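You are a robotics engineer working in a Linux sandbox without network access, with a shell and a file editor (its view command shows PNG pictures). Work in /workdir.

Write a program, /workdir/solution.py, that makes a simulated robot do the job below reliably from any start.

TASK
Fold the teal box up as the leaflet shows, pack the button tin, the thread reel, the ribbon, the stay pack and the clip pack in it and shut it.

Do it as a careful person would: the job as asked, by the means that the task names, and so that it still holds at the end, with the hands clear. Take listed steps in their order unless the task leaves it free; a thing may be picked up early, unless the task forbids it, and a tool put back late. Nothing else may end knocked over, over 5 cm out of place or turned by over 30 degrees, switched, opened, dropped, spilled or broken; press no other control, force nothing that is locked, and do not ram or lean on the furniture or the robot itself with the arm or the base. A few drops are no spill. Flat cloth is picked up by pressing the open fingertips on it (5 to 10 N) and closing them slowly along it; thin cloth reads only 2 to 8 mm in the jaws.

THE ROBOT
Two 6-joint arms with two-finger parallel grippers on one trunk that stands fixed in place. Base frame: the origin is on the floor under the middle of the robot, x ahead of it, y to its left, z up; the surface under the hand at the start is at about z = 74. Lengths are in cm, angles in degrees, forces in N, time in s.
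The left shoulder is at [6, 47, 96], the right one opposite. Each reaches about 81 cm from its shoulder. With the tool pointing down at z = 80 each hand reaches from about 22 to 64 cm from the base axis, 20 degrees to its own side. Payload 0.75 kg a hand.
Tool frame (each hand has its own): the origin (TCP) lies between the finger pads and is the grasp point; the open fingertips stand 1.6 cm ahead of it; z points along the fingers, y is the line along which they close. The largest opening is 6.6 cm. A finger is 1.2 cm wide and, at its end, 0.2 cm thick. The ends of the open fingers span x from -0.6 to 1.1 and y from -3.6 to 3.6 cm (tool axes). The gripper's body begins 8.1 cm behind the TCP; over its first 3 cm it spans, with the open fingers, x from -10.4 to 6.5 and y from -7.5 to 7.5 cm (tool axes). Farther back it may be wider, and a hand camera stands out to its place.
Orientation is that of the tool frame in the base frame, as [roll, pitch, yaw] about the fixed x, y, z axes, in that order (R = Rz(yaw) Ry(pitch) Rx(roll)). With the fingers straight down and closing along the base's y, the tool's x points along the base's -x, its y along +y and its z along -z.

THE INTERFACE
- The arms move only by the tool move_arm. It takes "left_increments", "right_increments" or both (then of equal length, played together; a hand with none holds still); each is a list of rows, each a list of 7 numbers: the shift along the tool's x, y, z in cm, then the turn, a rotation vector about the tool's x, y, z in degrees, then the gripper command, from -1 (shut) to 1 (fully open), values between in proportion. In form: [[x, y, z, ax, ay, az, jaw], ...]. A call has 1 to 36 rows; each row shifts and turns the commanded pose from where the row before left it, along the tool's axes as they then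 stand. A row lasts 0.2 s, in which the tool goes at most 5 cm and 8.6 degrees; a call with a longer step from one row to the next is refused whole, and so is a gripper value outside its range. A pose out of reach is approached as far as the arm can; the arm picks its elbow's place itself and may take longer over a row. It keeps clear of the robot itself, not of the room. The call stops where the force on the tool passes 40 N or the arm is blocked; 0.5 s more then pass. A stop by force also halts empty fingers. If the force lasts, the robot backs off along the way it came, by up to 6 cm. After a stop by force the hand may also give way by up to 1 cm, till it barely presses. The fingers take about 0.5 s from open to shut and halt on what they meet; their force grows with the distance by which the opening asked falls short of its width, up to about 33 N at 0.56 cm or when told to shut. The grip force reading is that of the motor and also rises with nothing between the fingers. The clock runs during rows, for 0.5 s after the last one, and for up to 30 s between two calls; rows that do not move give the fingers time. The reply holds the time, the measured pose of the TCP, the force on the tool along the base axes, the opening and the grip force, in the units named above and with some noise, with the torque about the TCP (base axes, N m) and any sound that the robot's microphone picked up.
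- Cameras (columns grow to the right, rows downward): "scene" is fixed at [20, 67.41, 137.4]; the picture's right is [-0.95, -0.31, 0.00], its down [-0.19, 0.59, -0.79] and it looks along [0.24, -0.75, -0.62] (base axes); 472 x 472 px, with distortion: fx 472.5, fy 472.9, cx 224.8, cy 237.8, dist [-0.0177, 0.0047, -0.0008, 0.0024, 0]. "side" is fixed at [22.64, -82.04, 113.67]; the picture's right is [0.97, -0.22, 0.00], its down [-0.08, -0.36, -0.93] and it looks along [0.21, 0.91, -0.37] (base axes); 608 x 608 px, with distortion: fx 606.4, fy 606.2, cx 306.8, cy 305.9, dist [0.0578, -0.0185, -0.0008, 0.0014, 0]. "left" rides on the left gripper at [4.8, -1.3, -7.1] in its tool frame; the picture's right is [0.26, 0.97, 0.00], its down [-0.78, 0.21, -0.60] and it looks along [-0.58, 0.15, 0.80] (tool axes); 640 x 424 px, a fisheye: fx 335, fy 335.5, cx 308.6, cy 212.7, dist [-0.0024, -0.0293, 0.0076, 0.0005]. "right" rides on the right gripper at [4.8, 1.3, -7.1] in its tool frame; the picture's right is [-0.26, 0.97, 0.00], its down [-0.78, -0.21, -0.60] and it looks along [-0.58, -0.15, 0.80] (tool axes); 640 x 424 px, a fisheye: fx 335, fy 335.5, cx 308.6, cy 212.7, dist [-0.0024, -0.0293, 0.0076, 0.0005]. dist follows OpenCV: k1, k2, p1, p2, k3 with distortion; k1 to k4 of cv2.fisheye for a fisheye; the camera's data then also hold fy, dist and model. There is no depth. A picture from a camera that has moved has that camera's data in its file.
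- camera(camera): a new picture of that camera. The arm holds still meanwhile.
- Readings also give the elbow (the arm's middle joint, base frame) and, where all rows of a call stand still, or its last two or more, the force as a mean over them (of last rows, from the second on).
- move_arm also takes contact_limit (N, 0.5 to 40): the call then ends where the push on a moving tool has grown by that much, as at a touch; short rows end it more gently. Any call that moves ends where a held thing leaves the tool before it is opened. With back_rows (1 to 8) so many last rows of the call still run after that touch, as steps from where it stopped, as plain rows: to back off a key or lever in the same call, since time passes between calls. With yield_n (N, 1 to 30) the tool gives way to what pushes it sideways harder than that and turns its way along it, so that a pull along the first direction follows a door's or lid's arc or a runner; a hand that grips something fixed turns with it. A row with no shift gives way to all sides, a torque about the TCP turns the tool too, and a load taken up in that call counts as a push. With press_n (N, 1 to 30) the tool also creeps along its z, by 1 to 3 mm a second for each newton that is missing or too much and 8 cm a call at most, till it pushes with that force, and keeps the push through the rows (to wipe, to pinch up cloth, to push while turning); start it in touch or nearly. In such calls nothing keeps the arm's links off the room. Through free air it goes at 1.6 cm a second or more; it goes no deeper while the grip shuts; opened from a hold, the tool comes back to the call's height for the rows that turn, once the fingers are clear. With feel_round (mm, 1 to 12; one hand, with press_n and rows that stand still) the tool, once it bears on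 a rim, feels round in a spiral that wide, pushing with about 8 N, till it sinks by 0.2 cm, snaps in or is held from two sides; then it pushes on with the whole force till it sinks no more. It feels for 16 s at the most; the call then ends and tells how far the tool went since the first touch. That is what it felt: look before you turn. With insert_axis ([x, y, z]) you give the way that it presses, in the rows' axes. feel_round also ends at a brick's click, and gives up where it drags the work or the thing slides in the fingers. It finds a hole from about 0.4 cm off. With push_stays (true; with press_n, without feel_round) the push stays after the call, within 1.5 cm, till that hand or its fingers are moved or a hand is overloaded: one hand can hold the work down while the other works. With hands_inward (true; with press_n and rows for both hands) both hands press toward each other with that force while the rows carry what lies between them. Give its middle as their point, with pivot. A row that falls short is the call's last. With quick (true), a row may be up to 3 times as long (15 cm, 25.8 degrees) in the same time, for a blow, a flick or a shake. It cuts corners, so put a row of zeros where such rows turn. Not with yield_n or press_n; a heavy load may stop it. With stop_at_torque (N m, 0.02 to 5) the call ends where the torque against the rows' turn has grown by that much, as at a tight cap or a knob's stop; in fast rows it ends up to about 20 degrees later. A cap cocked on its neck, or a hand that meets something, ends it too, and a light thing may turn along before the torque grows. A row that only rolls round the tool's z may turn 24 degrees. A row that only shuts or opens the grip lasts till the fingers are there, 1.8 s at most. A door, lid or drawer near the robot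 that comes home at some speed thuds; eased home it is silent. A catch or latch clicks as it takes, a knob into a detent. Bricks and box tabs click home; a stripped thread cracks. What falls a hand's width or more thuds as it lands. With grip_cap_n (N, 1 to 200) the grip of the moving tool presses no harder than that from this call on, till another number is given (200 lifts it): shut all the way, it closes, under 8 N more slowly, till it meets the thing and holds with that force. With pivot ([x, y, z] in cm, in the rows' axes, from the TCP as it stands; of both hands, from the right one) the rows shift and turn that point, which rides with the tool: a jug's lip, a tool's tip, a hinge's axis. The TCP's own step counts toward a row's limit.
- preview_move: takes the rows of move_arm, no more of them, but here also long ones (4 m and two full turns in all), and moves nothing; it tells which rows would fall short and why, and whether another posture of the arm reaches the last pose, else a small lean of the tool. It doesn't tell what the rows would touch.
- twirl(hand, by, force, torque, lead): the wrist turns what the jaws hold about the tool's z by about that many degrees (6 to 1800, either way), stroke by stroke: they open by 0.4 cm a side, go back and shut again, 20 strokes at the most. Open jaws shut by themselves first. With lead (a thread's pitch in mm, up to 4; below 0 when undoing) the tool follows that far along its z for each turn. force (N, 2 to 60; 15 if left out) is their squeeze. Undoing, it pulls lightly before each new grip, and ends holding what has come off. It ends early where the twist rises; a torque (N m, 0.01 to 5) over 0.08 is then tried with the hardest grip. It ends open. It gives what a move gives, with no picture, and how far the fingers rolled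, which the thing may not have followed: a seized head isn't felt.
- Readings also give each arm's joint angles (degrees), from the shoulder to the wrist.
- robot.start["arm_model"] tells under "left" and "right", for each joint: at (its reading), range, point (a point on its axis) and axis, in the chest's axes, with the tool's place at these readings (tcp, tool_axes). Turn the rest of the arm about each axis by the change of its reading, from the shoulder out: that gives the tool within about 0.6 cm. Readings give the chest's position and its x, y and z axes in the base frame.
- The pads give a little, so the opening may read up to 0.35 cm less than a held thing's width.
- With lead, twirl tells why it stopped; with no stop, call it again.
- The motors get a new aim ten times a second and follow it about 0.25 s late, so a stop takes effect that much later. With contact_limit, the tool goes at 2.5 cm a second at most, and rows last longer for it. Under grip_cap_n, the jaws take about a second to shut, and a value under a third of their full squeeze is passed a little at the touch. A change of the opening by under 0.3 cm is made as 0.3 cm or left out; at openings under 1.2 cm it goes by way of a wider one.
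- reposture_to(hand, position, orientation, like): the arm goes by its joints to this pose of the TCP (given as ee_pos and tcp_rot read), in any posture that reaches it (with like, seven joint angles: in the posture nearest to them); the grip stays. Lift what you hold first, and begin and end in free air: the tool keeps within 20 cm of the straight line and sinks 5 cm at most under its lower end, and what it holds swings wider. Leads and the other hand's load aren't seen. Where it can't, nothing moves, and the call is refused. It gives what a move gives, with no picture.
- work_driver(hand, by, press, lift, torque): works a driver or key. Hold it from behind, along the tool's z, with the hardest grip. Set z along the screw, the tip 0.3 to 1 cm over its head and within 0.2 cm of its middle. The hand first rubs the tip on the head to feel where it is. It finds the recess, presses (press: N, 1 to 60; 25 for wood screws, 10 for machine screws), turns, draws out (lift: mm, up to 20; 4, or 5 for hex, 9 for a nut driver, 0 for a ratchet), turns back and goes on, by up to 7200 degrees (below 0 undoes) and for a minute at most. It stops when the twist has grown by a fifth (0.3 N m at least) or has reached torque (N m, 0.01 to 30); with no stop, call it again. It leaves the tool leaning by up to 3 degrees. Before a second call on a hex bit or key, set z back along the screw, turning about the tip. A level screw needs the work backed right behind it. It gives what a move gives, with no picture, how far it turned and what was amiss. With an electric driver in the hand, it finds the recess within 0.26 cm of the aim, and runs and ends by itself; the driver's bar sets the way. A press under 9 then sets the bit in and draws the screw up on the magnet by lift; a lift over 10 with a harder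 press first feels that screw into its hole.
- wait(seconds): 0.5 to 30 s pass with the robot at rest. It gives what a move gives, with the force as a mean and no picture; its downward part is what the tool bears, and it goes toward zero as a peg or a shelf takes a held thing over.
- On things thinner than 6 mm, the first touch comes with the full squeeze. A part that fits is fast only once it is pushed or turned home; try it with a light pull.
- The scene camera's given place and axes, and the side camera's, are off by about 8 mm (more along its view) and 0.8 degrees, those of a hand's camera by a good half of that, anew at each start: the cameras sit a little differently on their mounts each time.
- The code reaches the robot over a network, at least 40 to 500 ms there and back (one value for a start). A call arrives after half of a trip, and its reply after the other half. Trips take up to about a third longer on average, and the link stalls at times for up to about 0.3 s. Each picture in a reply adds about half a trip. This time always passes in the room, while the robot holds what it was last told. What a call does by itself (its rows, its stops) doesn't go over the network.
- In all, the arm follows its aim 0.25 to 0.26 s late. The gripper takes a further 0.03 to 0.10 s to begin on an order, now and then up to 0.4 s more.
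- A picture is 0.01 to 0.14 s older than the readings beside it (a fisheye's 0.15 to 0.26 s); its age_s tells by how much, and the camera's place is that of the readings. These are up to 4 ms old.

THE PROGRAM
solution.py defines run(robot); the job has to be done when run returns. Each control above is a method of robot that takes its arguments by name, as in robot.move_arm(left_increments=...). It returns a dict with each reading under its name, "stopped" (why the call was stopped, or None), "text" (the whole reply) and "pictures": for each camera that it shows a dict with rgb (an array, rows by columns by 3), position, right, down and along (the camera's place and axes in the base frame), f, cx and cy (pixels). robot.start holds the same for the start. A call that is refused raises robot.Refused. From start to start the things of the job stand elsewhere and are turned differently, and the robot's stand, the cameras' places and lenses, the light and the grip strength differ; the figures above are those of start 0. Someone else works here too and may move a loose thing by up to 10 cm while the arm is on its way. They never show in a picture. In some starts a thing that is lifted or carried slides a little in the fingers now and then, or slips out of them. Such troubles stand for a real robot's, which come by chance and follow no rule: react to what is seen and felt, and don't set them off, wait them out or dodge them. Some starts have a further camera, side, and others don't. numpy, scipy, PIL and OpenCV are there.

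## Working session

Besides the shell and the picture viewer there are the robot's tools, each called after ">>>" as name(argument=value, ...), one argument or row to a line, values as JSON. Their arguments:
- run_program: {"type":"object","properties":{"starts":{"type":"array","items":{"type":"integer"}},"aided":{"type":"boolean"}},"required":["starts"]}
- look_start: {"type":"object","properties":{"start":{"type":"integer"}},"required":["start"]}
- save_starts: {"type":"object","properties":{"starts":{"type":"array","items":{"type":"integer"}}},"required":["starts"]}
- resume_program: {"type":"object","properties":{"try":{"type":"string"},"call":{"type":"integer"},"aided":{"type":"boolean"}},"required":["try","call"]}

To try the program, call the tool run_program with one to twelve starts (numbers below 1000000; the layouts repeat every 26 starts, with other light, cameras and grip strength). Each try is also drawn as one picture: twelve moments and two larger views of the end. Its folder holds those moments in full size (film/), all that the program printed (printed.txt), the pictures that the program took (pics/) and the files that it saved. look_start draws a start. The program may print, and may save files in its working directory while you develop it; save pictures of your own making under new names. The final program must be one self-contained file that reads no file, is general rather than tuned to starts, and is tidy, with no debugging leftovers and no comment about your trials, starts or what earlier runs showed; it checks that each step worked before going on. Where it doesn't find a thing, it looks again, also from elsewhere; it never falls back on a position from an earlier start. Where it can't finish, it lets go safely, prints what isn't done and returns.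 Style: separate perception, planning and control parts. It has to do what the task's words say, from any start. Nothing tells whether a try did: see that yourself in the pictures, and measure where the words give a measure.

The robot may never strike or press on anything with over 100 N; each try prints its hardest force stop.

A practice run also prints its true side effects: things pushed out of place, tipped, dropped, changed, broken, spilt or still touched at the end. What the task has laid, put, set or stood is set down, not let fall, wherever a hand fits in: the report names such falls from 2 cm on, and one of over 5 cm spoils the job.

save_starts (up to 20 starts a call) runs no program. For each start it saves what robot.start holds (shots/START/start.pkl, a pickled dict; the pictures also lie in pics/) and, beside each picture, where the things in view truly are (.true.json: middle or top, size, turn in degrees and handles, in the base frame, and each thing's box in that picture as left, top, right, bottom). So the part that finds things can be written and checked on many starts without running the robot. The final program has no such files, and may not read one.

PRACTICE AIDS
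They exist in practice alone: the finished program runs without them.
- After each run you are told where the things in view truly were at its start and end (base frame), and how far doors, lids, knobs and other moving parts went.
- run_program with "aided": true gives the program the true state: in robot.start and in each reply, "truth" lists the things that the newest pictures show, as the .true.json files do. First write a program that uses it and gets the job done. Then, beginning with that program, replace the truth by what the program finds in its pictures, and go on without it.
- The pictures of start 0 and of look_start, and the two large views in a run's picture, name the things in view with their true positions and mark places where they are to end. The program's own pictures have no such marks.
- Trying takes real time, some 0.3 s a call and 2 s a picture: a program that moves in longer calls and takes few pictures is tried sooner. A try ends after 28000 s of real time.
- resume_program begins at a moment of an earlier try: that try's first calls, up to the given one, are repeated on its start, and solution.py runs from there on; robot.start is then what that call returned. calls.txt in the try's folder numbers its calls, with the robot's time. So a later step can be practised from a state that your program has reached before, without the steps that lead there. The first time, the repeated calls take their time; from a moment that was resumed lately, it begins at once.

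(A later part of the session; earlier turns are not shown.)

```bash
cd /workdir; cat src/p4_plan.py src/p5_ctl.py
```

```text
# ---------------------------------------------------------------- planning

class Step(NamedTuple):
    """One row of a move: the true tool pose, the opening, and the force to exert at a point of the tool."""
    T: np.ndarray
    opening: float = None
    force: tuple = (0, 0, 0)
    contact: tuple = (TIP_EDGE[1], 0, TIP)


class Fold(NamedTuple):
    """Where an edge panel is pinched, the angle that it has to keep, and how far it is bent for that."""
    point: tuple
    inward: tuple
    turn: int
    length: float
    rest: float
    top: float


FOLDS = {"left side": Fold((-9.65, 4), (1, 0), 1, 4.51, 82, 153),
         "right side": Fold((9.65, 5), (-1, 0), -1, 4.51, 82, 153),
         "inner wall": Fold((0, -12.5), (0, 1), 1, 4.55, 10, 48),
         "flap": Fold((0, 26.5), (0, -1), -1, 3.47, 48, 108),
         "left wing": Fold((-9.2, 20), (1, 0), 1, 3.65, 88, 160),
         "right wing": Fold((9.2, 20), (-1, 0), -1, 3.65, 88, 160)}

# Places for the box at which the hands reach its sides, its nearest ear, its front and its lid.
SIDE_PLACE, EAR_PLACE, FRONT_PLACE, LID_PLACE = (
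    planar(x, y, TABLE, yaw) for x, y, yaw in ((42, 17, 0), (42, 3.5, 6), (36.8, 2.4, -20), (39.5, 2.5, 0)))


def tool(azimuth, tilt, roll=0):
    """A tool tilted from straight down toward the azimuth; with no roll its camera is underneath."""
    return rot([0, 0, azimuth]) @ rot([0, 180 - tilt, 0]) @ rot([0, 0, roll])


def tip_at(R, point, edge=1, y=0):
    """The tool pose that has a point of a fingertip's edge at the given point."""
    return pose(R, np.asarray(point, float) - R @ [TIP_EDGE[edge], y, TIP])


def line(poses, step=1.5, turn=6.0, **fields):
    """Steps along straight lines from the first pose through the others."""
    steps = []
    for A, B in zip(poses, poses[1:]):
        shift, vector = B[:3, 3] - A[:3, 3], rotvec(A[:3, :3].T @ B[:3, :3])
        count = int(max(np.linalg.norm(shift) / step, np.linalg.norm(vector) / turn) - 1e-3) + 1
        steps += [Step(pose(A[:3, :3] @ rot(vector * k), A[:3, 3] + shift * k), **fields)
                  for k in np.arange(1, count + 1) / count]
    return steps


def swing(kin, A, B, opening=None):
    """Steps from one pose to another by an even turn of the joints, with no dip on the way."""
    start, end = kin.inverse(A), kin.inverse(B)
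    for count in range(1, 200):
        shares = np.arange(count + 1) / count
        poses = [kin.forward(start + (end - start) * k) for k in shares]
        poses = [raised(T, max(0, np.interp(k, (0, 1), (A[2, 3], B[2, 3])) - T[2, 3])) for T, k in zip(poses, shares)]
        if len(line(poses, 3.5, 7.5)) == count:
            break
    return [Step(T, opening) for T in poses[1:]]


def pressing(box, point, azimuth, tilt):
    """The pose at which the shut fingertips rest on a point of the box."""
    return box.T @ tip_at(tool(azimuth, tilt), point, 2)


def sliding(box, place, point, R, force=10):
    """Steps that press on a point of the box and take it along to where it lies at the new place."""
    turn = bearing((place @ inv(box.T))[:2, 0])
    shift = place[:3, 3] - box.T[:3, 3]
    shares = np.linspace(0, 1, int((np.linalg.norm(shift) + 0.35 * abs(turn)) / 0.8) + 3)
    tips = np.array([apply(box.T @ planar(0, 0, 0, turn * k), point) + shift * k for k in shares])
    return [Step(tip_at(R, tip, 2), force=force * (0.4 * move / (np.linalg.norm(move) + 0.02) - UP))
            for tip, move in zip(tips[[0, *range(len(tips))]], np.diff(tips, axis=0, prepend=tips[[0, 0]]))]


class Section:
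    """A crease on the table seen end-on: u runs across it and z up, and the jaws close in that plane."""

    def __init__(self, box, point, inward, turn=1):
        u = np.array([*inward, 0.0])
        self.T, self.turn = box.T @ pose(np.column_stack([u, np.cross(UP, u), UP]), (*point, 0)), turn

    def grip(self, u, z, tilt, width=OPEN, finger=1):
        """The pose with the inner (1) or outer (-1) fingertip at (u, z), pointing outward by the tilt."""
        R = rot([0, tilt, 0]) @ [[0, self.turn, 0], [self.turn, 0, 0], [0, 0, -1]]
        return self.T @ tip_at(R, (u, 0, z), y=finger * self.turn * width / 2)

    def vector(self, u, z):
        return self.T[:3, :3] @ [u, 0, z]


class Pinch(Section):
    """Folds an edge panel with one hand: the inner fingertip pins the card while the outer one lifts the panel."""
    LEAN = -2.5

    def __init__(self, box, fold, angle, farthest=3.2):
        super().__init__(box, fold.point, fold.inward, fold.turn)
        self.length, self.angle, self.weight = fold.length, angle, np.interp(angle, (20, 35), (27, 20))
        self.pin = min(farthest, OPEN - 0.55 - fold.length * cos(angle))

    def face(self, angle, r):
        """From the pinning fingertip to the panel's outer face, r from the crease."""
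        return np.stack([-r * cos(angle) - CARD * sin(angle) - self.pin, r * sin(angle) - CARD * (1 + cos(angle))], -1)

    def touch(self, tilt, angle):
        """The opening at which the outer finger meets the panel, and how far up that finger its edge lies."""
        points = self.face(angle, np.linspace(0, self.length, 91)) - [0, 0.2 * sin(tilt)]
        up = points @ heading(90 - tilt)
        return (points @ heading(180 - tilt) - 0.092 * up)[up >= min(0, up.max())].max(), up[-1]

    def step(self, tilt, width, opening=None, inward=0, share=1):
        return Step(self.grip(self.pin, 2 * CARD + 0.2 * sin(max(tilt, 0)), tilt, width),
                    width if opening is None else opening, self.vector(inward, -self.weight * share),
                    (TIP_EDGE[1], self.turn * width / 2, TIP))

    def brace(self, angle):
        """The inward push that keeps the pin from sliding under the hard squeeze that a flat panel needs."""
        return 6 * np.clip(1.5 - angle / 30, 0, 1) * (self.angle < 25)

    def squeeze(self):
        return np.interp(self.angle, (3, 25), (18, 9))

    def above(self, z):
        return self.grip(self.pin, z, self.LEAN)

    def pinning(self):
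        return [Step(self.above(0.6))] + [self.step(self.LEAN, OPEN, share=k) for k in (0, 0.5, 1)]

    def closing(self):
        width = self.touch(self.LEAN, self.angle)[0]
        widths = np.linspace(OPEN, width - 0.15, 3 + int(OPEN - width))[1:]
        return [self.step(self.LEAN, w, width - 1, self.brace(self.angle) * (w < width)) for w in widths]

    def course(self, top, most_tilt):
        """Tilt, opening and angle along a stroke: the edge rides on the pad, then slides up it."""
        seat, course = self.touch(self.LEAN, self.angle)[1], [(self.LEAN - 1.2, OPEN, self.angle)]
        for angle in np.linspace(self.angle, top, int((top - self.angle) / 4) + 2)[1:]:
            edge = self.face(angle, self.length)
            tilt = bearing(edge * [-1, 1]) - np.degrees(np.arcsin(np.clip(seat / np.linalg.norm(edge), -1, 1)))
            tilt = max(tilt, course[-1][0] + 1.2)
            if tilt > most_tilt and angle - most_tilt < 58:
                break
            tilt = min(tilt, most_tilt)
            course.append((tilt, self.touch(tilt, angle)[0], angle))
        return course[1:]

    def rising(self, top, width):
        """One stroke toward the angle top, from the opening at which the fingers met the panel."""
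        course = self.course(top, 33)
        if not course or course[-1][2] < top:
            course = self.course(top, 43)
        misfit = np.clip(width - self.touch(self.LEAN, self.angle)[0], -0.6, 0.2) * np.linspace(1, 0, len(course))
        steps = [self.step(t, w + d, max(1.3, w + d - 1), self.brace(a)) for (t, w, a), d in zip(course, misfit)]
        return steps + steps[-1:] * (10 if course[-1][2] > 120 else 2) + self.releasing(*course[-1][:2])

    def bending(self, top):
        """The outer fingertip presses the standing panel over to the angle top; gives the ways there and back."""
        course = []
        for angle in np.arange(top, 69, -5)[::-1]:
            tip = self.face(angle, 0.68 * self.length * np.interp(angle, (70, 110), (0.2, 1))) - [0, 0.1]
            course.append((bearing(tip * [-1, 1]), np.linalg.norm(tip)))
        over, back = [*np.linspace((self.LEAN, OPEN), course[0], 6)[1:-1], *course], course[-3:-10:-2]
        return [self.step(*c) for c in over], [self.step(*c) for c in back] + self.releasing(*back[-1])

    def releasing(self, tilt, width):
        steps = [self.step(tilt, w) for w in np.linspace(width + 0.3, OPEN, int((OPEN - width) / 0.7) + 2)]
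        steps += [self.step(tilt, OPEN, share=0)]
        return steps + line([steps[-1].T, raised(steps[-1].T, 0.5), raised(steps[-1].T, 6)])


class Twist:
    """Bends an ear about its upright crease, held by its faces from above."""

    def __init__(self, box, name, kin, top):
        self.box, self.angle = box, box.angles[name]
        self.corner = np.sign(PANELS[name][1])
        self.lean = 3.3 * cos(box.angles[PANELS[name][0]])

        def merit(option):
            ease = kin.ease([self.grip(angle, turn=option[1]) for angle in np.linspace(-15, option[0], 7)])
            return option[0] + 5 * min(ease, 0) + 0.01 * ease

        self.top, self.turn = max(((t, turn) for t in range(top - 15, top + 1, 3) for turn in (1, -1)), key=merit)

    def grip(self, angle, z=2.5, out=0.1, turn=None):
        along = np.array([-sin(angle), cos(angle), 0]) * [*self.corner, 0]
        x = along * (turn or self.turn)
        point = np.array([*self.corner * [9.65 + out, 7.32], z]) + 4.2 * along
        return self.box.T @ tip_at(np.column_stack([x, np.cross(x, UP), -UP]), point)

    def above(self, z):
        return self.grip(self.angle, z, self.lean)

    def lookout(self):
        inward = np.array([cos(self.angle), sin(self.angle), 0]) * [*-self.corner, 0]
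        return shifted(self.above(12), self.box.T[:3, :3] @ inward * 3.5)

    def closing(self):
        return line([self.above(2.5), self.grip(self.angle)], 0.15, opening=0) + [Step(self.grip(self.angle))] * 2

    def bending(self):
        rest = 0.586 * self.top - 7.5
        angles = [*np.arange(self.top, self.angle, -7.5)[::-1], *[self.top] * 10, *np.arange(self.top, rest, -7.5)]
        return ([Step(self.grip(a)) for a in angles] + [Step(self.grip(rest, z), 3) for z in (2.6, 2.7, 2.8)]
                + line([self.grip(rest, 2.8), self.grip(rest, 8)], 2))


class Front(Section):
    """Raises the front wall, rolls the inner wall over it and seats its tabs."""

    def __init__(self, box):
        super().__init__(box, (0, -7.66), (0, 1))
        self.wall, self.bend = box.angles["front wall"], box.angles["wall top"] + box.angles["inner wall"]

    @staticmethod
    def inner_point(wall, bend, off):
        """Outside the inner wall by off, 3 cm from its crease."""
        lengths, angles = [4.51, 0.66, 3.0, off], wall + np.array([0, 0.38 * bend, bend, bend - 90])
        return heading(180 - angles) @ lengths + [0, CARD]

    def before_raising(self, z):
        return self.grip(-10.8, z, -34, finger=-1)

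    def raising(self):
        """The outer finger slides under the inner wall and swings the front wall up by it."""
        steps = [Step(self.grip(u, 0.33, -34, finger=-1), OPEN) for u in (-10.4, -10, -9.6, -9.2, -8.7)]
        for angle in (*range(5, 101, 5), *[100] * 6, *range(90, 44, -10)):
            r, width = np.interp(angle, (0, 25, 60), (8.7, 7.7, 7.4)), np.interp(angle, (15, 50), (OPEN, 3))
            steps.append(Step(self.grip(*r * heading(180 - angle) + [0, CARD], -34, width, -1), width))
        return steps + line([steps[-1].T, self.grip(-10, 9, -34, 3, -1)])

    def before_rolling(self, back):
        return self.grip(*self.inner_point(self.wall, self.bend, 1.5) + [-back / 2, back], -25)

    def rolling(self):
        """The inner finger pushes the inner wall over the top and down."""
        keys = np.array([[self.wall, self.bend, -25, 0], [86, max(28, self.bend), -18, 3.5],
                         [90, max(60, self.bend), -10, 7], [90, 95, 0, 7], [88, 135, 0, 7]])
        steps = []
        for k in (*np.arange(0.125, 1, 0.125), *np.arange(1, 3.1, 0.25), *np.linspace(3, 3.7, 5)[1:]):
            wall, bend, tilt, push = (np.interp(k, range(len(keys)), key) for key in keys.T)
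            force = push * self.vector(*heading(90 - wall - bend) * [bend < 95, 1])
            steps.append(Step(self.grip(*self.inner_point(wall, bend, 0.2), tilt), OPEN, force, (0, OPEN / 2, TIP)))
        return steps

    def sinking(self):
        return [Step(self.grip(3.2, z, 0, w), w, -7 * UP, (0, w / 2, TIP))
                for z, w in zip(np.linspace(3.3, 0.7, 7), (5.8, 4.8, 3.8, 3.5, 3.5, 3.5, 3.5))]

    def clamping(self, z):
        """Shutting the jaws swings the inner wall upright; they stay up, so as not to jam its tabs on the floor."""
        widths = (3.5, 3.2, 2.8, 2.4, 2.0, 1.6, 1.3, 1.0, 1.0, 1.0)
        return [Step(self.grip(w - 0.15, z + 0.03 * i, -0.5 * i, w), w * (w > 1.5)) for i, w in enumerate(widths)]

    def astride(self, z, tilt=0):
        return self.grip(0.33, z, tilt, 0)

    def seating(self):
        """Rocking the hard grip draws the inner wall down along the front wall, its tabs into the slots."""
        return ([Step(self.astride(1.6, tilt), opening) for tilt, opening in
                 [(-2, 1.7), (-5, 1.7), *[(-5, 0)] * 3, *[(t, 0) for t in range(-3, 10, 2)], (9, 0), (9, 0),
                  *[(3, 2.2)] * 3]] + line([self.astride(1.6, 3), self.astride(8)]))


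class Back(Section):
    """Raises the back wall and the lid, and brings the lid down."""

    def __init__(self, box):
        super().__init__(box, (0, 7.66), (0, 1))
        self.wall, self.lid, self.flap = (box.angles[name] for name in ("back wall", "lid", "flap"))

    def flap_point(self, wall, lid, flap, along):
        return heading(np.cumsum([wall, lid, flap])) @ [4.49, 14.35, along] + [0, CARD]

    def on_flap(self, angle, along=1.2):
        """The grip on the flap while back wall and lid share the angle."""
        return self.grip(*self.flap_point(0.56 * angle, 0.44 * angle, self.flap, along),
                         max(90 - self.flap - angle, -30), 0)

    def lifting(self, top):
        rest = 0.586 * top - 13
        angles = [*np.arange(top, self.wall + self.lid, -5)[::-1], *[top] * 5, *np.arange(top, rest, -7)]
        return ([Step(self.on_flap(a)) for a in angles] + [Step(self.on_flap(rest, b), 4) for b in (1.3, 1.45, 1.6)]
                + line([self.on_flap(rest, 1.6), self.on_flap(rest, 8)]))

    def straddle(self, tilt, back=0.0, z=2.6):
        """One finger behind the back wall, the other on the lid."""
        return self.grip(CARD + back, z, tilt)

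    def lookout(self):
        u, z = self.flap_point(self.wall, self.lid, self.flap, 0)
        return self.grip(u + 6, z + 11, 25)

    def behind(self):
        """Where the straddling hand is clear of the lid's end."""
        return self.straddle(68, self.flap_point(self.wall, self.lid, self.flap, 0)[0] + 7)


# ---------------------------------------------------------------- control

class Arm:
    """One arm, moved in terms of true tool poses; its commands lead the soft joints by what they lag."""
    STIFFNESS = np.array([43, 265, 227, 40, 70, 30.0])      # N m per radian
    WEIGHT = np.array([1, 8.8, 4.4, 0.8, 0.8, 1])           # N m at full stretch
    # For each joint: a constant lag, sag under weight, friction, and friction that grows with load.
    LAG = np.array([[0, 0, 0.1, 0], [-0.2, 1.35, 0.12, 0.7], [0, 0.42, 0.2, 0.2],
                    [0, 0, 0.15, 0.2], [0, 0.2, 0.22, 0.1], [0, 0, 0.22, 0]])
    SPREAD = np.array([[0.08, 0, 0.06, 0], [0.25, 0.25, 0.15, 0.2], [0.2, 0.2, 0.12, 0.12],
                       [0.1, 0.2, 0.1, 0.1], [0.1, 0.15, 0.1, 0.1], [0.1, 0, 0.1, 0]])

    def __init__(self, rig, hand):
        self.rig, self.hand, self.kin = rig, hand, Kinematics(hand)
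        self.offsets = np.zeros(6)      # true joint angles less their readings
        self.mount = None               # the camera's pose in the tool frame
        self.lag, self.doubt = self.LAG.copy(), np.array([np.diag(s ** 2) for s in self.SPREAD])
        self.load = None
        self.rebase()

    def rebase(self):
        """Take the present pose as the commanded one."""
        self.command, self.goal, self.opening = self.read_pose(), self.joints(), self.width() * (not self.load)
        self.lead, self.bias, self.last, self.unsure = np.zeros(6), np.zeros(6), Step(self.aim()), True

    def reading(self, key):
        return self.rig.reply[f"{self.hand}_{key}"]

    def width(self):
        return self.reading("width")

    def read_pose(self):
        return pose(Rotation.from_euler("xyz", self.reading("tcp_rot"), degrees=True).as_matrix(),
                    self.reading("ee_pos"))

    def joints(self):
        """The true joint angles; the finer reading of the tool's pose makes up for their rounding."""
        q, read = np.delete(self.reading("joint angles"), 2), self.read_pose()
        T, axes, points = self.kin.chain(q)
        J = np.c_[np.radians(np.cross(axes, T[:3, 3] - points)) / 0.02, axes / 0.05].T
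        miss = np.r_[(read[:3, 3] - T[:3, 3]) / 0.02, rotvec(read[:3, :3] @ T[:3, :3].T) / 0.05]
        return q + np.linalg.solve(J.T @ J + np.eye(6) / 0.04 ** 2, J.T @ miss) + self.offsets

    def pose(self):
        return self.kin.forward(self.joints())

    def aim(self):
        return self.kin.forward(self.goal)

    def causes(self, q, torque=0):
        """The size of each cause of lag, for each joint."""
        T, axes, points = self.kin.chain(q)
        middles = np.array([(points[1] + points[2]) / 2, (points[2] + points[3]) / 2, points[3] + 8 * T[:3, 2]])
        masses = np.array([[0, 0, 0], [0.8, 0.9, 1], [0, 0.9, 1], [0, 0, 1], [0, 0, 1], [0, 0, 0]])
        weight = dot(dot(np.cross(middles - points[:, None], -UP), axes[:, None]), masses) / [1, 90, 45, 6, 6, 1]
        return np.c_[np.ones(6), weight, -self.lead, -self.lead * np.abs(weight - torque / self.WEIGHT)]

    def rows(self, steps):
        rows = []
        for step, q in [(step, self.kin.inverse(step.T)) for step in steps]:
            self.lead, self.goal, self.last = np.clip(self.lead + (q - self.goal) / 0.15, -1, 1), q, step
            T, axes, points = self.kin.chain(q)
            torque = np.cross(axes, apply(T, step.contact) - points) @ step.force / 100
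            causes = self.causes(q, torque) * np.repeat([1, 0.6 if torque.any() else 1], 2)
            lag = dot(self.lag, causes) + self.bias - np.degrees(torque / self.STIFFNESS)
            change = inv(self.command) @ self.kin.forward(q - self.offsets - lag)
            row = np.r_[change[:3, 3], rotvec(change[:3, :3])]
            row /= max(1, np.linalg.norm(row[:3]) / 4.9, np.linalg.norm(row[3:]) / 8.5)
            self.command = self.command @ pose(rot(row[3:]), row[:3])
            self.opening = self.opening if step.opening is None else step.opening
            rows.append([*row.tolist(), float(min(2 * self.opening / OPEN - 1, 1)) if self.opening > 1.2 else -1.0])
        return rows

    def learn(self):
        """At rest in free air, correct the lag model by what is missing to the goal."""
        causes, miss = self.causes(self.goal), np.clip(self.joints() - self.goal, -1, 1)
        for j in np.flatnonzero(np.abs(self.lead) > 0.99):
            spread = self.doubt[j] @ causes[j]
            gain = spread / (causes[j] @ spread + 0.12 ** 2)
            self.lag[j] += gain * miss[j]
            self.doubt[j] += 0.03 * np.diag(self.SPREAD[j] ** 2) - np.outer(gain, spread)

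    def play(self, steps, **options):
        self.rig.play({self: steps}, **options)

    def move(self, *poses, step=1.5, turn=6.0, **fields):
        self.play(line([self.aim(), *poses], step, turn, **fields))

    def come(self, *poses, step=1.2, opening=None):
        """A straight move that ends in free air."""
        self.move(*poses, step=step, opening=opening)
        self.learn()

    def fly(self, T, opening=None):
        self.rig.fly({self: T}, opening)

    def press(self, T, force):
        """Set the shut fingertips down at the pose and bear on it."""
        self.come(raised(T, 0.7), opening=0)
        self.play(line([self.aim(), T], 0.4) + [Step(T, force=-k * force * UP) for k in (0.5, 1)])

    def lifting(self, by):
        """Steps that take off the force and raise the hand from where it is."""
        T = self.pose()
        return [Step(T), Step(raised(T, 0.5))] + line([raised(T, 0.5), raised(T, by)])

    def push_to(self, T):
        """Reach a pose against a load, adding what the joints fall short."""
        self.move(T, step=0.3, turn=3)
        self.bias += 0.8 * np.clip(self.joints() - self.goal, -2, 2)
        self.play([Step(T)] * 2)

    def sync(self):
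        """In free air, make the commanded pose known again."""
        self.command, self.lead, self.unsure = self.read_pose(), np.zeros(6), False
        self.rig.call("reposture_to", hand=self.hand, position=list(self.reading("ee_pos")),
                      orientation=list(self.reading("tcp_rot")), like=list(self.reading("joint angles")))

    def view(self):
        view = View(self.rig.call("camera", camera=self.hand)["pictures"][self.hand])
        if self.mount is None:
            mount, share = fit_mount(view, inv(self.read_pose()) @ view.T, self.width())
            if share < 0.5:
                raise Setback("the fingers don't show clearly in their camera")
            self.mount = mount
        view.T = self.pose() @ self.mount
        view.mask_fingers(self.pose(), self.width())
        return view


class Rig:
    """Both arms and the cameras."""

    def __init__(self, robot):
        self.robot, self.reply, self.clicks = robot, dict(robot.start), 0
        self.arms = [Arm(self, hand) for hand in HANDS]
        self.fixed = [name for name in robot.start["pictures"] if name not in HANDS]

    def call(self, control, **arguments):
        try:
            reply = getattr(self.robot, control)(**arguments)
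        except self.robot.Refused as why:
            raise Setback(f"a move was refused ({why})")
        self.reply.update(reply)
        self.clicks += sum(row.count("click") for row in reply["text"].splitlines() if row.startswith("heard"))
        return reply

    def play(self, steps, **options):
        """Run the steps of one or both arms; the shorter list waits at its end."""
        count, done = max(map(len, steps.values())), 0
        steps = {arm: own + own[-1:] * (count - len(own)) for arm, own in steps.items()}
        while done < count:
            rows = {arm.hand + "_increments": arm.rows(own[done:done + 36]) for arm, own in steps.items()}
            reply = self.call("move_arm", **rows, **options)
            let_slip = re.search(r"row (\d+).*left the tool", reply["stopped"] or "")
            if let_slip and not any(arm.load for arm in self.arms):
                # A panel sliding off the fingers is no mishap: go on from the measured poses.
                for arm in self.arms:
                    arm.command, arm.unsure = arm.read_pose(), True
                    steps.setdefault(arm, [arm.last] * count)
                done += max(int(let_slip[1]) - 1, 1)
            elif reply["stopped"] or "out of reach" in reply["text"]:
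                raise Setback(reply["stopped"] or "an arm fell short of its aim")
            else:
                done += 36

    def fly(self, targets, opening=None):
        for arm in targets:
            if arm.unsure:
                arm.sync()
        paths = {arm: swing(arm.kin, arm.aim(), T, opening) for arm, T in targets.items()}
        self.play({arm: steps + steps[-1:] for arm, steps in paths.items()})
        for arm in targets:
            arm.learn()

    def back_off(self):
        """Let go of the box and bring both hands up into free air, trusting no earlier command."""
        for arm in self.arms[::-1]:
            T = arm.pose()
            if T[2, 3] < TABLE + 13:
                shifts = [(0, 0, -0.7)] * 4 + [1.5 * T[2, :3]] * int((TABLE + 13 - T[2, 3]) / 1.5)
                jaws = np.interp(range(len(shifts)), (-1, 3), (min(2 * arm.width() / OPEN - 1, 1), 1))
                rows = [[*map(float, s), 0, 0, 0, -1.0 if arm.load else float(jaw)] for s, jaw in zip(shifts, jaws)]
                self.call("move_arm", **{arm.hand + "_increments": rows})
        for arm in self.arms:
            arm.rebase()

    def fixed_views(self):
        return [View(self.call("camera", camera=name)["pictures"][name]) for name in self.fixed]
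```

```bash
cd /workdir; cat src/p6_job.py; cat src/hook.py; cat mkd.sh
```

```text
# ---------------------------------------------------------------- the job

def any_angle(names, low, high):
    return [dict.fromkeys(names, angle) for angle in np.arange(low, high + 1, 4.0)]


def any_front(most_wall, most_bend):
    return [{"front wall": wall, "wall top": min(0.4 * bend, 85), "inner wall": 0.6 * bend}
            for wall, bend in grid(np.arange(0, most_wall + 1, 4.0), np.arange(0, most_bend + 1, 9.0))]


def any_lid(walls, lids):
    return [{"back wall": wall, "lid": lid}
            for wall, lid in grid(np.arange(walls[0], walls[1] + 1, 6.0), np.arange(lids[0], lids[1] + 1, 2.5))]


def astray(box, place):
    """How far the box is from the place, in multiples of what doesn't matter."""
    gap = inv(place) @ box.T
    return max(np.linalg.norm(gap[:2, 3]) / 1.5, abs(bearing(gap[:2, 0])) / 4)


class Job:
    """The steps of the job; each looks first, does what is still missing and looks again."""

    def __init__(self, robot):
        self.rig = Rig(robot)
        self.left, self.right = self.rig.arms
        self.rest = {self.left: pose(tool(-50, 25), (28, 30, 96)), self.right: pose(tool(50, 25), (30, -20, 96))}
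        self.box = None
        self.doubts = []        # sets of angles that the creases of the present step may have
        self.place = None       # where the present step needs the box
        self.holder = None

    def steps(self):
        return ([("find the flat box", None, self.survey)]
                + [(f"fold up the {side} side", SIDE_PLACE, self.fold_panel, side + " side") for side in SIDES]
                + [(f"fold in the {ear} ear", place, self.fold_ear, ear + " ear")
                   for ear, place in (("right back", SIDE_PLACE), ("left back", SIDE_PLACE),
                                      ("left front", EAR_PLACE), ("right front", FRONT_PLACE))]
                + [("raise the front wall", FRONT_PLACE, self.raise_front),
                   ("roll in the inner wall and lock it", None, self.roll_front)]
                + [(f"fold in the lid's {name}", LID_PLACE, self.fold_panel, name)
                   for name in ("flap", "right wing", "left wing")]
                + [("raise the back wall", LID_PLACE, self.raise_back),
                   ("shut the lid", None, self.shut)])

    def attempt(self, place, step, *arguments):
        self.doubts = []
        for attempt in range(5):
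            try:
                if attempt:
                    self.regroup()
                self.place = None
                if place is not None and astray(self.box, place) > 1.6:
                    self.bring(place)
                self.place = place
                return step(*arguments)
            except Setback as why:
                print(f"Setback: {why}")
        raise Unfinished("five attempts came to nothing")

    # Seeing the box

    def survey(self):
        """Find the flat box, and from it how each arm's readings are off."""
        box = Box(planar(44, 2, TABLE, 0))
        search_widely(self.rig.fixed_views() + [arm.view() for arm in self.rig.arms], box, 18, 48)
        sightings = []
        for arm in self.rig.arms:
            s = HANDS[arm.hand]
            for azimuth, tilt, roll, x, y, z in ((50, 25, 0, -9, 5, 16), (25, 30, -60, -10, 2, 13),
                                                 (85, 35, 60, -2, 7, 12)):
                arm.fly(pose(tool(-s * azimuth, tilt, -s * roll), box.T[:3, 3] + (x, s * y, z)), OPEN)
                sightings.append((arm, arm.joints() - arm.offsets, arm.view()))
            arm.fly(self.rest[arm])
        box, offsets, counts = calibrate(sightings, box)
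        if min(counts) < 40:
            raise Setback("the pictures of the flat box don't agree")
        self.box = box
        for arm in self.rig.arms:
            arm.goal, arm.offsets = arm.goal + offsets[arm.hand] - arm.offsets, offsets[arm.hand]

    def recognise(self, views, box):
        """Take over the first estimate of the box that fits one of the views well."""
        for reach in (2, 5):
            for view in views:
                seen, found, missed = track(view, box, self.doubts, reach)
                if found > max(35, 2.3 * missed):
                    self.box = seen
                    return True
        return False

    def look(self, *arms):
        if not any(self.recognise([arm.view()], self.box) for arm in arms):
            raise Setback("the box doesn't look as expected")
        if self.place is not None and astray(self.box, self.place) > 3:
            raise Setback("the box has left its place")

    def look_from(self, arm, lookout):
        """Look from the pose that the lookout gives for the box, and again if the box was elsewhere."""
        for _ in range(3):
            T = lookout(self.box)
            arm.fly(T, OPEN)
            self.look(arm)
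            if np.linalg.norm(lookout(self.box)[:3, 3] - T[:3, 3]) < 3:
                return
        raise Setback("the box keeps moving")

    def regroup(self):
        """Let go, stand back and search the table for the box."""
        self.holder = None
        self.rig.back_off()
        self.rig.fly(self.rest, OPEN)
        if self.box:
            views, box = [arm.view() for arm in self.rig.arms], Box(self.box.T, self.box.angles)
            if not self.recognise(views, box):
                search_widely(views + self.rig.fixed_views(), box, 13.5, 38.4)
                if not self.recognise(views, box):
                    raise Setback("the box isn't to be seen")

    # Moving and holding the box

    def bring(self, place):
        """Slide the box to the place under the fingertips of both hands."""
        self.let_go()
        holds = {self.left: ((0, 20, 2 * CARD), tool(-75, 25)),
                 self.right: ((0, -10 if self.box.angles["front wall"] < 60 else -1, 2 * CARD), tool(60, 30))}

        def above(z):
            return {arm: tip_at(R, apply(self.box.T, point) + z * UP, 2) for arm, (point, R) in holds.items()}

        for slides in range(4):
            self.rig.fly(above(12), OPEN)
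            self.look(*holds)
            if astray(self.box, place) < 1 + 0.3 * slides:
                return
            self.rig.play({arm: line([arm.aim(), above(9)[arm], T], 1.5, opening=0) for arm, T in above(0.8).items()})
            for arm in holds:
                arm.learn()
            self.rig.play({arm: [Step(above(0.4)[arm])] + sliding(self.box, place, *holds[arm]) for arm in holds})
            self.box = Box(place, self.box.angles)
            self.rig.play({arm: arm.lifting(7) for arm in holds})
        raise Setback("the box doesn't follow the hands")

    def hold(self, arm, point, azimuth, tilt, force):
        """Keep the box from sliding by pressing on a point of it."""
        if self.holder is not arm:
            self.let_go()
            T = pressing(self.box, point, azimuth, tilt)
            arm.fly(raised(T, 7), 0)
            arm.press(T, force)
            self.holder = arm

    def let_go(self):
        if self.holder:
            self.holder.play(self.holder.lifting(8))
            self.holder = None

    def stand_by(self, arm):
        if self.holder is arm:
            self.let_go()
        if np.linalg.norm(arm.aim() - self.rest[arm]) > 1:
            arm.fly(self.rest[arm])

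    # Folding

    def fold_panel(self, name):
        """Bend an edge panel stroke by stroke till it keeps the wanted angle."""
        arm, other = (self.right, self.left) if name == "inner wall" else (self.left, self.right)
        fold, ears = FOLDS[name], carried(name)[1:]
        top, best, fruitless = fold.top, -np.inf, 0
        self.doubts = [any_angle([name], 0, 104)] + [any_angle(ears, -32, 0)] * bool(ears)
        self.stand_by(other)
        for _ in range(12):
            self.look_from(arm, lambda box: Section(box, *fold[:3]).grip(6, 11, 0))
            angle = self.box.angles[name]
            if angle >= fold.rest:
                return
            best, fruitless = max(angle, best), (fruitless + 1) * (angle < best + 2)
            standing = angle > 0.43 * fold.top
            pinch = Pinch(self.box, fold, angle, 4.5 if standing else 3.2)
            arm.come(pinch.above(7), pinch.above(0.9), step=1.5)
            if standing:
                over, back = pinch.bending(top)
                arm.play(pinch.pinning() + over, grip_cap_n=200)
                self.rig.call("wait", seconds=2.5)
                arm.play(back)
                top = min(top + 5, fold.top + 15)
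            else:
                arm.play(pinch.pinning())
                arm.play(pinch.closing(), grip_cap_n=pinch.squeeze() * (1, 1.2, 0.8)[fruitless % 3])
                arm.play(pinch.rising(min(top, 146), arm.width()))
        raise Setback(f"the {name} doesn't stay up")

    def fold_ear(self, name):
        """Twist an ear well past square, so that it keeps a right angle."""
        self.doubts = [any_angle([name], -32, 104)]
        if "back" in name:
            arm = self.left
            self.hold(self.right, (0, -15, 2 * CARD), 55, 40, 14)
        else:
            arm = self.right
            self.hold(self.left, (0, 17, 2 * CARD), -50, 30, 14)
        for top in (157, 163, 168, None):
            self.look_from(arm, lambda box: Twist(box, name, arm.kin, 160).lookout())
            if self.box.angles[name] >= 79:
                return
            if top:
                twist = Twist(self.box, name, arm.kin, top)
                arm.fly(twist.above(8), 4)
                arm.come(twist.above(2.5))
                arm.play(twist.closing(), grip_cap_n=200)
                arm.play(twist.bending())
                self.box.angles[name] = 84
        raise Setback(f"the {name} doesn't stay in")

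    def see_front(self):
        self.look_from(self.right, lambda box: Front(box).grip(-3, 15, -10))
        return Front(self.box)

    def raise_front(self):
        for _ in range(4):
            if self.box.angles["front wall"] < 10 and Front(self.box).bend < 9:
                self.fold_panel("inner wall")
            self.doubts = [any_front(72, 72)]
            self.stand_by(self.left)
            front = self.see_front()
            if front.wall >= 25:
                return
            self.right.fly(front.before_raising(6))
            self.hold(self.left, (0, 0.5, 2 * CARD), -90, 42, 20)
            self.right.come(front.before_raising(0.8))
            self.right.play(front.raising())
            self.box.angles["front wall"], self.place = 45, None
        raise Setback("the front wall doesn't stay up")

    def roll_front(self):
        arm = self.right
        if self.box.angles["front wall"] < 25:
            self.raise_front()
        self.hold(self.left, (0, 15, 2 * CARD), -70, 30, 20)
        front = self.see_front()
        self.doubts = [any_front(92, 180)]
        if front.bend < 125:
            arm.fly(front.before_rolling(4))
            arm.come(front.before_rolling(0))
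            arm.play(front.rolling(), grip_cap_n=200)
            arm.play(front.sinking())
            height = apply(inv(self.box.T) @ arm.pose(), (0, 0, TIP))[2]
            if height > 2.5:
                raise Setback("the inner wall doesn't go over")
            arm.play(front.clamping(height))
        else:
            arm.come(front.astride(8), front.astride(1.6), opening=5)
            arm.play([Step(front.astride(1.6), 0)] * 4, grip_cap_n=200)
        if not 0.5 < arm.width() < 1.4:
            raise Setback("the inner wall doesn't lie against the front wall")
        clicks = self.rig.clicks
        arm.play(front.seating())
        top = self.box.T @ tip_at(tool(90, 10), (0, -7.15, 4.9))
        arm.fly(raised(top, 3), 0)
        arm.press(top, 12)
        for force in (17, 22):
            if self.rig.clicks < clicks + 2:
                arm.play([Step(top, force=-force * UP)] * 2)
        arm.play(arm.lifting(6))
        if self.rig.clicks == clicks:
            raise Setback("the tabs didn't click")
        self.doubts = []
        self.box.angles.update({"front wall": 89.5, "wall top": 83, "inner wall": 96.5})
        for side in SIDES:
            self.box.angles.update({side + " side": 88.5, side + " front ear": 89.5})
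        self.see_front()

    def hold_front(self):
        self.let_go()
        self.look_from(self.right, lambda box: Front(box).grip(2, 13, -25))
        self.hold(self.right, (0, -7.35, 4.78), 95, 55, 16)

    def stand_back_wall(self):
        """Push from behind till the back wall stands square and the lid upright."""
        back = Back(self.box)
        self.left.fly(raised(back.behind(), 12), OPEN)
        self.left.come(back.behind(), step=2)
        self.left.move(back.straddle(68, 2))
        self.left.move(back.straddle(68), step=0.7)
        return back

    def raise_back(self):
        arm = self.left
        self.stand_by(arm)
        self.hold_front()
        self.doubts = [any_lid((0, 72), (0, 35))]
        for _ in range(4):
            self.look_from(arm, lambda box: Back(box).lookout())
            back = Back(self.box)
            if back.wall >= 35:
                return self.let_go()
            if back.wall + back.lid < 27:
                self.box.angles.update({"back wall": 22, "lid": 15})
                arm.fly(back.on_flap(back.wall + back.lid, 7), 3.5)
                arm.come(back.on_flap(back.wall + back.lid))
                arm.play([Step(arm.aim(), 0)] * 3, grip_cap_n=200)
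                arm.play(back.lifting(82))
            else:
                self.stand_back_wall()
                self.box.angles.update({"back wall": 50, "lid": 15})
                arm.play([Step(arm.aim())] * 12 + line([arm.aim(), back.straddle(68, 16)]))
        raise Setback("the back wall doesn't stay up")

    def shut(self):
        left, right = self.left, self.right
        self.doubts = [any_lid((30, 90), (0, 95))]
        self.hold_front()
        frame = self.box.T      # as the right arm sees it
        self.look_from(left, lambda box: Back(box).lookout())
        back = self.stand_back_wall()
        self.box.angles.update({"back wall": 50, "lid": 39})
        left.push_to(back.straddle(38, 0.5))
        left.bias[0] = 0
        left.play([Step(left.aim())] * 2)
        T = right.pose()
        right.play([Step(T)] + [Step(raised(T, 0.6))] * 3 + line([raised(T, 0.6), shifted(T, back.vector(-3.5, 0.8))]))
        self.holder = None
        left.push_to(back.straddle(34, 0.4, 2.4))

        def finger(y, z, tilt=55, edge=0):
            return frame @ tip_at(tool(95, tilt), (0, y, z), edge)

        right.come(finger(-10.5, 7), finger(-9.5, 7))
        right.move(finger(-7.2, 6.8), finger(-5.1, 6.6), step=0.3)
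        self.rig.play({left: line([left.aim(), back.straddle(30, 0.3, 1.9)], 0.15),
                       right: line([right.aim(), finger(-5.1, 5.8)], 0.25)})
        right.move(finger(-8.5, 6.5), finger(-10, 9), step=0.7)
        right.come(finger(-9, 11, 35, 2), finger(-5.3, 9.5, 35, 2), finger(-5.3, 7.5, 35, 2))
        right.move(finger(-5.3, 5, 35, 2), step=0.3)
        left.bias *= 0
        left.move(shifted(left.pose(), back.vector(3, 4)))
        right.move(finger(-5.3, 12, 35, 2), step=0.7)
        self.stand_by(left)
        self.box.angles.update({"back wall": 88, "lid": 92, "flap": 88})
        self.see_front()
        if self.box.angles["back wall"] + self.box.angles["lid"] < 174:
            raise Setback("the lid doesn't stay shut")


def run(robot):
    job = Job(robot)
    steps = job.steps()
    for done, (_, *step) in enumerate(steps):
        try:
            job.attempt(*step)
        except Unfinished as why:
            print(f"Not done ({why}):", "; ".join(what for what, *_ in steps[done:]))
            break
    job.rig.back_off()
    job.rig.fly(job.rest)


# ======== dev hook
import pickle, time, traceback
np.set_printoptions(precision=2, suppress=True, linewidth=200)
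TN = {'left wing': 'left lid wing', 'right wing': 'right lid wing', 'flap': 'lid flap'}
AB = {n: (''.join(w[0] for w in n.split()).upper() if n != 'flap' else 'FL') for n in NAMES}
LOG, STATES, DEV = [], {}, {'calls': 0, 't0': time.time()}
_print, DEVF = print, open('dev.txt', 'w')
def dprint(*a):
    _print(*a, file=DEVF, flush=True)
def print(*a):
    dprint(*a); _print('c%d s%s' % (DEV['calls'], DEV.get('step')), *a)


def _truth(rig):
    t = rig.reply.get('truth') or []
    return {x['name']: x for x in (t['things'] if isinstance(t, dict) else t)}


def _tstate(rig, only=None):
    d = _truth(rig)
    b = d.get('teal box')
    s = '%s %s %s ' % (*b['centre'][:2], b['yaw']) if b else '- '
    return s + ' '.join('%s%.0f' % (AB[n], d['teal box ' + TN.get(n, n)]['now']) for n in NAMES[1:]
                        if 'teal box ' + TN.get(n, n) in d and (only is None or n in only))


_call = Rig.call
def call(self, control, **kw):
    r = _call(self, control, **kw)
    DEV['calls'] += 1
    LOG.append(('call', DEV['calls'], control, {k: v for k, v in r.items() if k not in ('pictures', 'truth', 'text')}, _tstate(self),
                {a.hand: (a.goal.copy(), a.joints()) for a in getattr(self, 'arms', [])}))
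    for l in r['text'].split('\n'):
        if l.startswith('heard'):
            dprint('   ', DEV['calls'], l)
    return r
Rig.call = call

_view = Arm.view
def view(self):
    v = _view(self)
    p = self.rig.reply['pictures'][self.hand]
    v.id = len(LOG)
    LOG.append(('view', self.hand, {**p, 'rgb': cv2.imencode('.png', p['rgb'])[1]}, v.T, self.pose(), self.width(), self.rig.reply.get('truth'), self.joints() - self.offsets))
    return v
Arm.view = view

_track = track
def track(view, box, doubts, reach):
    out = _track(view, box, doubts, reach)
    views = [view]
    b, found, missed = out
    LOG.append(('track', [v.id for v in views], box.T.copy(), dict(box.angles), doubts, reach, b.T.copy(), dict(b.angles)))
    rig = DEV['job'].rig
    only = [n for c in doubts for n in c[0]]
    d = _truth(rig).get('teal box')
    err = '' if d is None else ' err %.2f %.2f %.2f %.1f' % (*(b.T[:2, 3] - d['centre'][:2]), b.T[2, 3] - 74, bearing(b.T[:2, 0]) - d['yaw'])
    dprint('  c%d t%.0f #%d %d/%d @%.1f %.1f %.0f' % (DEV['calls'], rig.reply['t'], len(LOG) - 1, found, missed, *b.T[:2, 3], bearing(b.T[:2, 0])) + err,
          ' '.join('%s%.0f' % (AB[n], b.angles[n]) for n in only), '|' if only else '', ' '.join(_tstate(rig, only).split()[3:]) if d else '')
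    return out

_calibrate = calibrate
def calibrate(sightings, box):
    out = _calibrate(sightings, box)
    dprint('  cal', out[0].T[:2, 3], '%.1f' % bearing(out[0].T[:2, 0]), out[1]['left'], out[1]['right'], [int(c) for c in out[2]])
    return out


def _state(job):
    return {'box': (job.box.T, job.box.angles) if job.box else None, 'doubts': job.doubts, 'holder': job.holder and job.holder.hand, 'calls': DEV['calls'], 'clicks': job.rig.clicks,
            'job': {k: v for k, v in vars(job).items() if k in ('packed', 'trims', 'board')},
            'arms': [{k: v for k, v in vars(a).items() if k not in ('rig', 'kin', 'last')} | {'last': tuple(a.last)} for a in job.rig.arms]}


def run(robot):
    job = DEV['job'] = Job(robot)
    steps = job.steps()
    first = 0
    if RESUME:
        first = RESUME[1]
        st = pickle.load(open('/workdir/runs/%s/states.pkl' % RESUME[0], 'rb'))[first] if not isinstance(RESUME[0], bytes) else pickle.loads(RESUME[0])
        job.box, job.doubts, job.rig.clicks, DEV['calls'] = Box(*st['box']), st['doubts'], st['clicks'], st['calls']
        vars(job).update(st['job'])
        job.holder = {'left': job.left, 'right': job.right}.get(st['holder'])
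        for a, d in zip(job.rig.arms, st['arms']):
            vars(a).update({'unsure': False, **d}); a.last = Step(*d['last']) if 'last' in d else Step(a.aim())
    try:
        for i in range(first, min(len(steps), STOP)):
            STATES[i] = pickle.loads(pickle.dumps(_state(job)))
            DEV['step'] = i
            dprint('== %d %s c%d t%.0f' % (i, steps[i][0], DEV['calls'], job.rig.reply['t']))
            job.attempt(*steps[i][1:])
        STATES[i + 1] = pickle.loads(pickle.dumps(_state(job)))
        print('== end t%.0f' % job.rig.reply['t'], _tstate(job.rig))
        EXTRA(job)
        if STOP >= len(steps):
            job.rig.back_off()
            job.rig.fly(job.rest)
    except Exception:
        dprint(traceback.format_exc()); print(traceback.format_exc()[-250:], _tstate(job.rig))
        try:
            job.rig.back_off(); EXTRA(job)
        except Exception:
            pass
    finally:
        print('real %.0f s' % (time.time() - DEV['t0']))
        pickle.dump(LOG, open('log.pkl', 'wb'))
        pickle.dump(STATES, open('states.pkl', 'wb'))


def EXTRA(job):
    pass
#!/bin/bash
# ./mkd.sh STOP [run step] : dev build; prints the call to resume from
cd /workdir
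cat src/p[0-9]*.py src/hook.py > solution.py
echo "STOP = ${1:-99}" >> solution.py
if [ -n "$2" ]; then
python3 - "$2" "$3" >> solution.py <<'P'
import sys,pickle,glob
d=glob.glob('runs/%s*'%sys.argv[1])[0]
st=pickle.load(open(d+'/states.pkl','rb'))[int(sys.argv[2])]
print('RESUME = (%r, %d)'%(pickle.dumps(st),int(sys.argv[2])))
print('resume',d[5:],'call',st['calls'],file=sys.stderr)
P
else echo "RESUME = None" >> solution.py; fi
[ -n "$X" ] && cat $X >> solution.py
python3 -m py_compile solution.py
```

```bash
cd /workdir; ./mkd.sh 99 059_start0 9; ls runs | tail -12; cat dv.py; cat sub.py; cat exp/x_board.py
```

```text
056_start1
057_start1
058_start0
058_start22
058_start7
059_start0
059_start12
059_start17
059_start22
059_start3
059_start7
060_start22
import pickle, json, sys, time, glob
for f in 'p0_head p1_model p2_see'.split(): exec(open('/workdir/src/%s.py'%f).read())
np.set_printoptions(precision=2, suppress=True, linewidth=200)
TN={'left wing':'left lid wing','right wing':'right lid wing','flap':'lid flap'}
def tbox(t, old=None):
    t=t['things'] if isinstance(t,dict) else t
    d={x['name']:x for x in t}
    b=Box(old.T if old else np.eye(4), old.angles if old else None)
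    if 'teal box' in d: b.T=planar(*d['teal box']['centre'][:2],74,d['teal box']['yaw'])
    for n in NAMES[1:]:
        k='teal box '+TN.get(n,n)
        if k in d: b.angles[n]=d[k]['now']
    return b
def draw(v, box, name=None, z=1):
    im=(255*(v.rgb/255)**0.7*(0.6+0.4*v.clear[...,None])).astype(np.uint8)[...,::-1].copy()
    im=cv2.resize(im,None,fx=z,fy=z)
    o=Outline(v,box); off=o.offsets(3)
    for p,f in zip(o.px,off):
        cv2.circle(im,tuple(int(round((c+.5)*z-.5)) for c in p),1,(0,255,255) if abs(f)<2 else (0,0,255),-1)
    if name: cv2.imwrite(name,im)
    return im
def sheet(ims,name,cols=2):
    h=max(i.shape[0] for i in ims); w=max(i.shape[1] for i in ims)
    S=np.zeros((h*((len(ims)+cols-1)//cols),w*cols,3),np.uint8)
    for k,i in enumerate(ims): S[k//cols*h:k//cols*h+i.shape[0],k%cols*w:k%cols*w+i.shape[1]]=i
    cv2.imwrite(name,S)
def tcp(r,h): return pose(Rotation.from_euler('xyz', r[h+'_tcp_rot'], degrees=True).as_matrix(), r[h+'_ee_pos'])
def brief(b): return '%.2f %.2f %.1f '%(*b.T[:2,3],bearing(b.T[:2,0]))+' '.join('%s%.1f'%(''.join(w[0] for w in n.split()).upper() if n!='flap' else 'FL',a) for n,a in b.angles.items() if abs(a)>.3)
def getlog(run): return pickle.load(open(glob.glob('/workdir/runs/%s*/log.pkl'%run)[0],'rb'))
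def getview(L,i):
    e=L[i]; p=dict(e[2]); p['rgb']=cv2.imdecode(p['rgb'],1); v=View(p); v.T=e[3]; v.mask_fingers(e[4],e[5]); v.e=e; return v
def gettrack(L,i):
    e=L[i]; return [getview(L,j) for j in e[1]], Box(e[2],e[3]), e[4], e[5], Box(e[6],e[7])
def sub(f,a,b,n=1):
    f={'see':'p2_see','items':'p3_items','plan':'p4_plan','ctl':'p5_ctl','job':'p6_job','model':'p1_model','head':'p0_head'}.get(f,f); f='/workdir/src/%s.py'%f
    s=open(f).read(); assert a in s,(f,a); assert n==0 or s.count(a)==1,('many',a); open(f,'w').write(s.replace(a,b))
def between(f,a,b,new):
    f={'see':'p2_see','items':'p3_items','plan':'p4_plan','ctl':'p5_ctl','job':'p6_job','model':'p1_model','head':'p0_head'}.get(f,f); f='/workdir/src/%s.py'%f
    s=open(f).read(); i=s.index(a); j=s.index(b,i) if b else len(s); open(f,'w').write(s[:i]+new+s[j:])
def EXTRA(job):
    job.stand_by(job.left)
    for az, tilt, roll, p in ((20, 5, 0, (38, -32, 92)), (60, 20, 0, (42, -42, 88)), (0, 25, 0, (36, -28, 86))):
        job.right.fly(pose(tool(az, tilt, roll), p), OPEN)
        job.right.view()resume 059_start0 call 231
```

>>> resume_program(
  try="059_start0",
  call=231,
  aided=true,
)

```text
start 0: the program ran to its end; ended at 1269 s after 262 calls; force stops 1, the hardest at 47 N; side effects: none; picture: runs/061_start0/film.png
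truly, at the start (base frame, cm): teal box middle [41.4, 3.2, 74.1], turned 11.0 degrees; button tin middle [41.2, -25.0, 75.9], turned -100.0 degrees; teal box inside top [41.4, 3.4, 74.3], turned 11.0 degrees; thread reel middle [39.7, -33.4, 76.3], turned -100.0 degrees; ribbon middle [49.6, -26.4, 75.7], turned -100.0 degrees; stay pack middle [48.4, -34.7, 75.8], turned -10.0 degrees; clip pack middle [57.6, -30.0, 75.9], turned -100.0 degrees; teal box left side middle [29.7, 0.9, 74.1], turned to 0.0 degrees (shut 90.0, open 0.0); teal box left front ear middle [31.7, -9.1, 74.1], turned to -0.0 degrees (shut 90.0, open 0.0); teal box left back ear middle [27.8, 10.6, 74.1], turned to 0.0 degrees (shut 90.0, open 0.0); teal box front wall middle [43.3, -6.5, 74.1], turned to -0.0 degrees (shut 90.0, open 0.0); teal box wall top middle [43.8, -9.0, 74.1], turned to -0.0 degrees (shut 90.0, open 0.0); teal box back wall middle [39.4, 13.0, 74.1], turned to -0.0 degrees (shut 90.0, open 0.0); teal box inner wall middle [44.3, -11.5, 74.1], turned to 0.0 degrees (shut 90.0, open 0.0); teal box left lid wing middle [26.8, 20.3, 74.1], turned to 0.0 degrees (shut 90.0, open 0.0); trim board middle [48.9, -30.5, 74.4], turned -100.0 degrees
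truly, at the end (base frame, cm): teal box middle [44.9, 4.2, 74.1], turned 12.0 degrees; button tin middle [41.2, -25.0, 75.9], turned -100.0 degrees; teal box inside top [44.9, 4.3, 74.3], turned 12.0 degrees; thread reel middle [39.7, -33.4, 76.3], turned -100.0 degrees; ribbon middle [49.6, -26.4, 75.7], turned -100.0 degrees; stay pack middle [48.4, -34.7, 75.8], turned -10.0 degrees; clip pack middle [57.6, -30.0, 75.9], turned -100.0 degrees; teal box wall top middle [46.5, -3.0, 78.7], turned to 80.0 degrees (shut 90.0, open 0.0); teal box front wall middle [46.6, -3.3, 76.4], turned to 89.4 degrees (shut 90.0, open 0.0); teal box inner wall middle [46.4, -2.6, 76.6], turned to 99.0 degrees (shut 90.0, open 0.0); teal box left front ear middle [39.8, -4.5, 76.5], turned to 89.6 degrees (shut 90.0, open 0.0); teal box right front ear middle [53.2, -1.5, 76.5], turned to 89.6 degrees (shut 90.0, open 0.0); teal box lid flap middle [43.7, 9.7, 92.4], turned to 50.1 degrees (shut 90.0, open 0.0); teal box left side middle [35.5, 2.1, 76.4], turned to 88.9 degrees (shut 90.0, open 0.0); teal box right side middle [54.4, 6.2, 76.4], turned to 88.9 degrees (shut 90.0, open 0.0); teal box left lid wing middle [34.5, 9.3, 84.5], turned to 91.2 degrees (shut 90.0, open 0.0)
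truly, parts that move: teal box left side turns from 90 (shut) to 0 (open) degrees: 0 at the start, 0 to 146.8 on the way, 88.9 at the end; teal box left front ear turns from 90 (shut) to 0 (open) degrees: -0 at the start, -28 to 141.6 on the way, 89.6 at the end; teal box left back ear turns from 90 (shut) to 0 (open) degrees: 0 at the start, -28 to 142 on the way, 88.9 at the end; teal box front wall turns from 90 (shut) to 0 (open) degrees: -0 at the start, -2.6 to 90.5 on the way, 89.4 at the end; teal box wall top turns from 90 (shut) to 0 (open) degrees: -0 at the start, -0.1 to 80 on the way, 80 at the end; teal box back wall turns from 90 (shut) to 0 (open) degrees: -0 at the start, -3.6 to 90.6 on the way, 82.2 at the end; teal box inner wall turns from 90 (shut) to 0 (open) degrees: 0 at the start, 0 to 109 on the way, 99 at the end; teal box left lid wing turns from 90 (shut) to 0 (open) degrees: 0 at the start, 0 to 157.8 on the way, 91.2 at the end
c256 s9 Setback: stopped in row 23 (left hand): the force on the tool passed its limit at 47 N (the readings are from after the stop); the commanded pose is now the measured one
c375 s13 Setback: the lid doesn't stay shut
c410 s13 Setback: the lid doesn't stay shut
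c422 s13 Setback: the box doesn't look as expected
c460 s13 Setback: the lid doesn't stay shut
c493 s13 Setback: the lid doesn't stay shut
c493 s13 ile "solution.py", line 1483, in run
    job.attempt(*steps[i][1:])
    ~~~~~~~~~~~^^^^^^^^^^^^^^^
  File "solution.py", line 1092, in attempt
    raise Unfinished("five attempts came to nothing")
<run_path>.Unfinished: five attempts came to nothing
 44.9 4.2 12.0 FW89 WT80 IW99 FL50 LS89 LFE90 LW91 RS89 RFE90
c493 s13 real 1925 s
```

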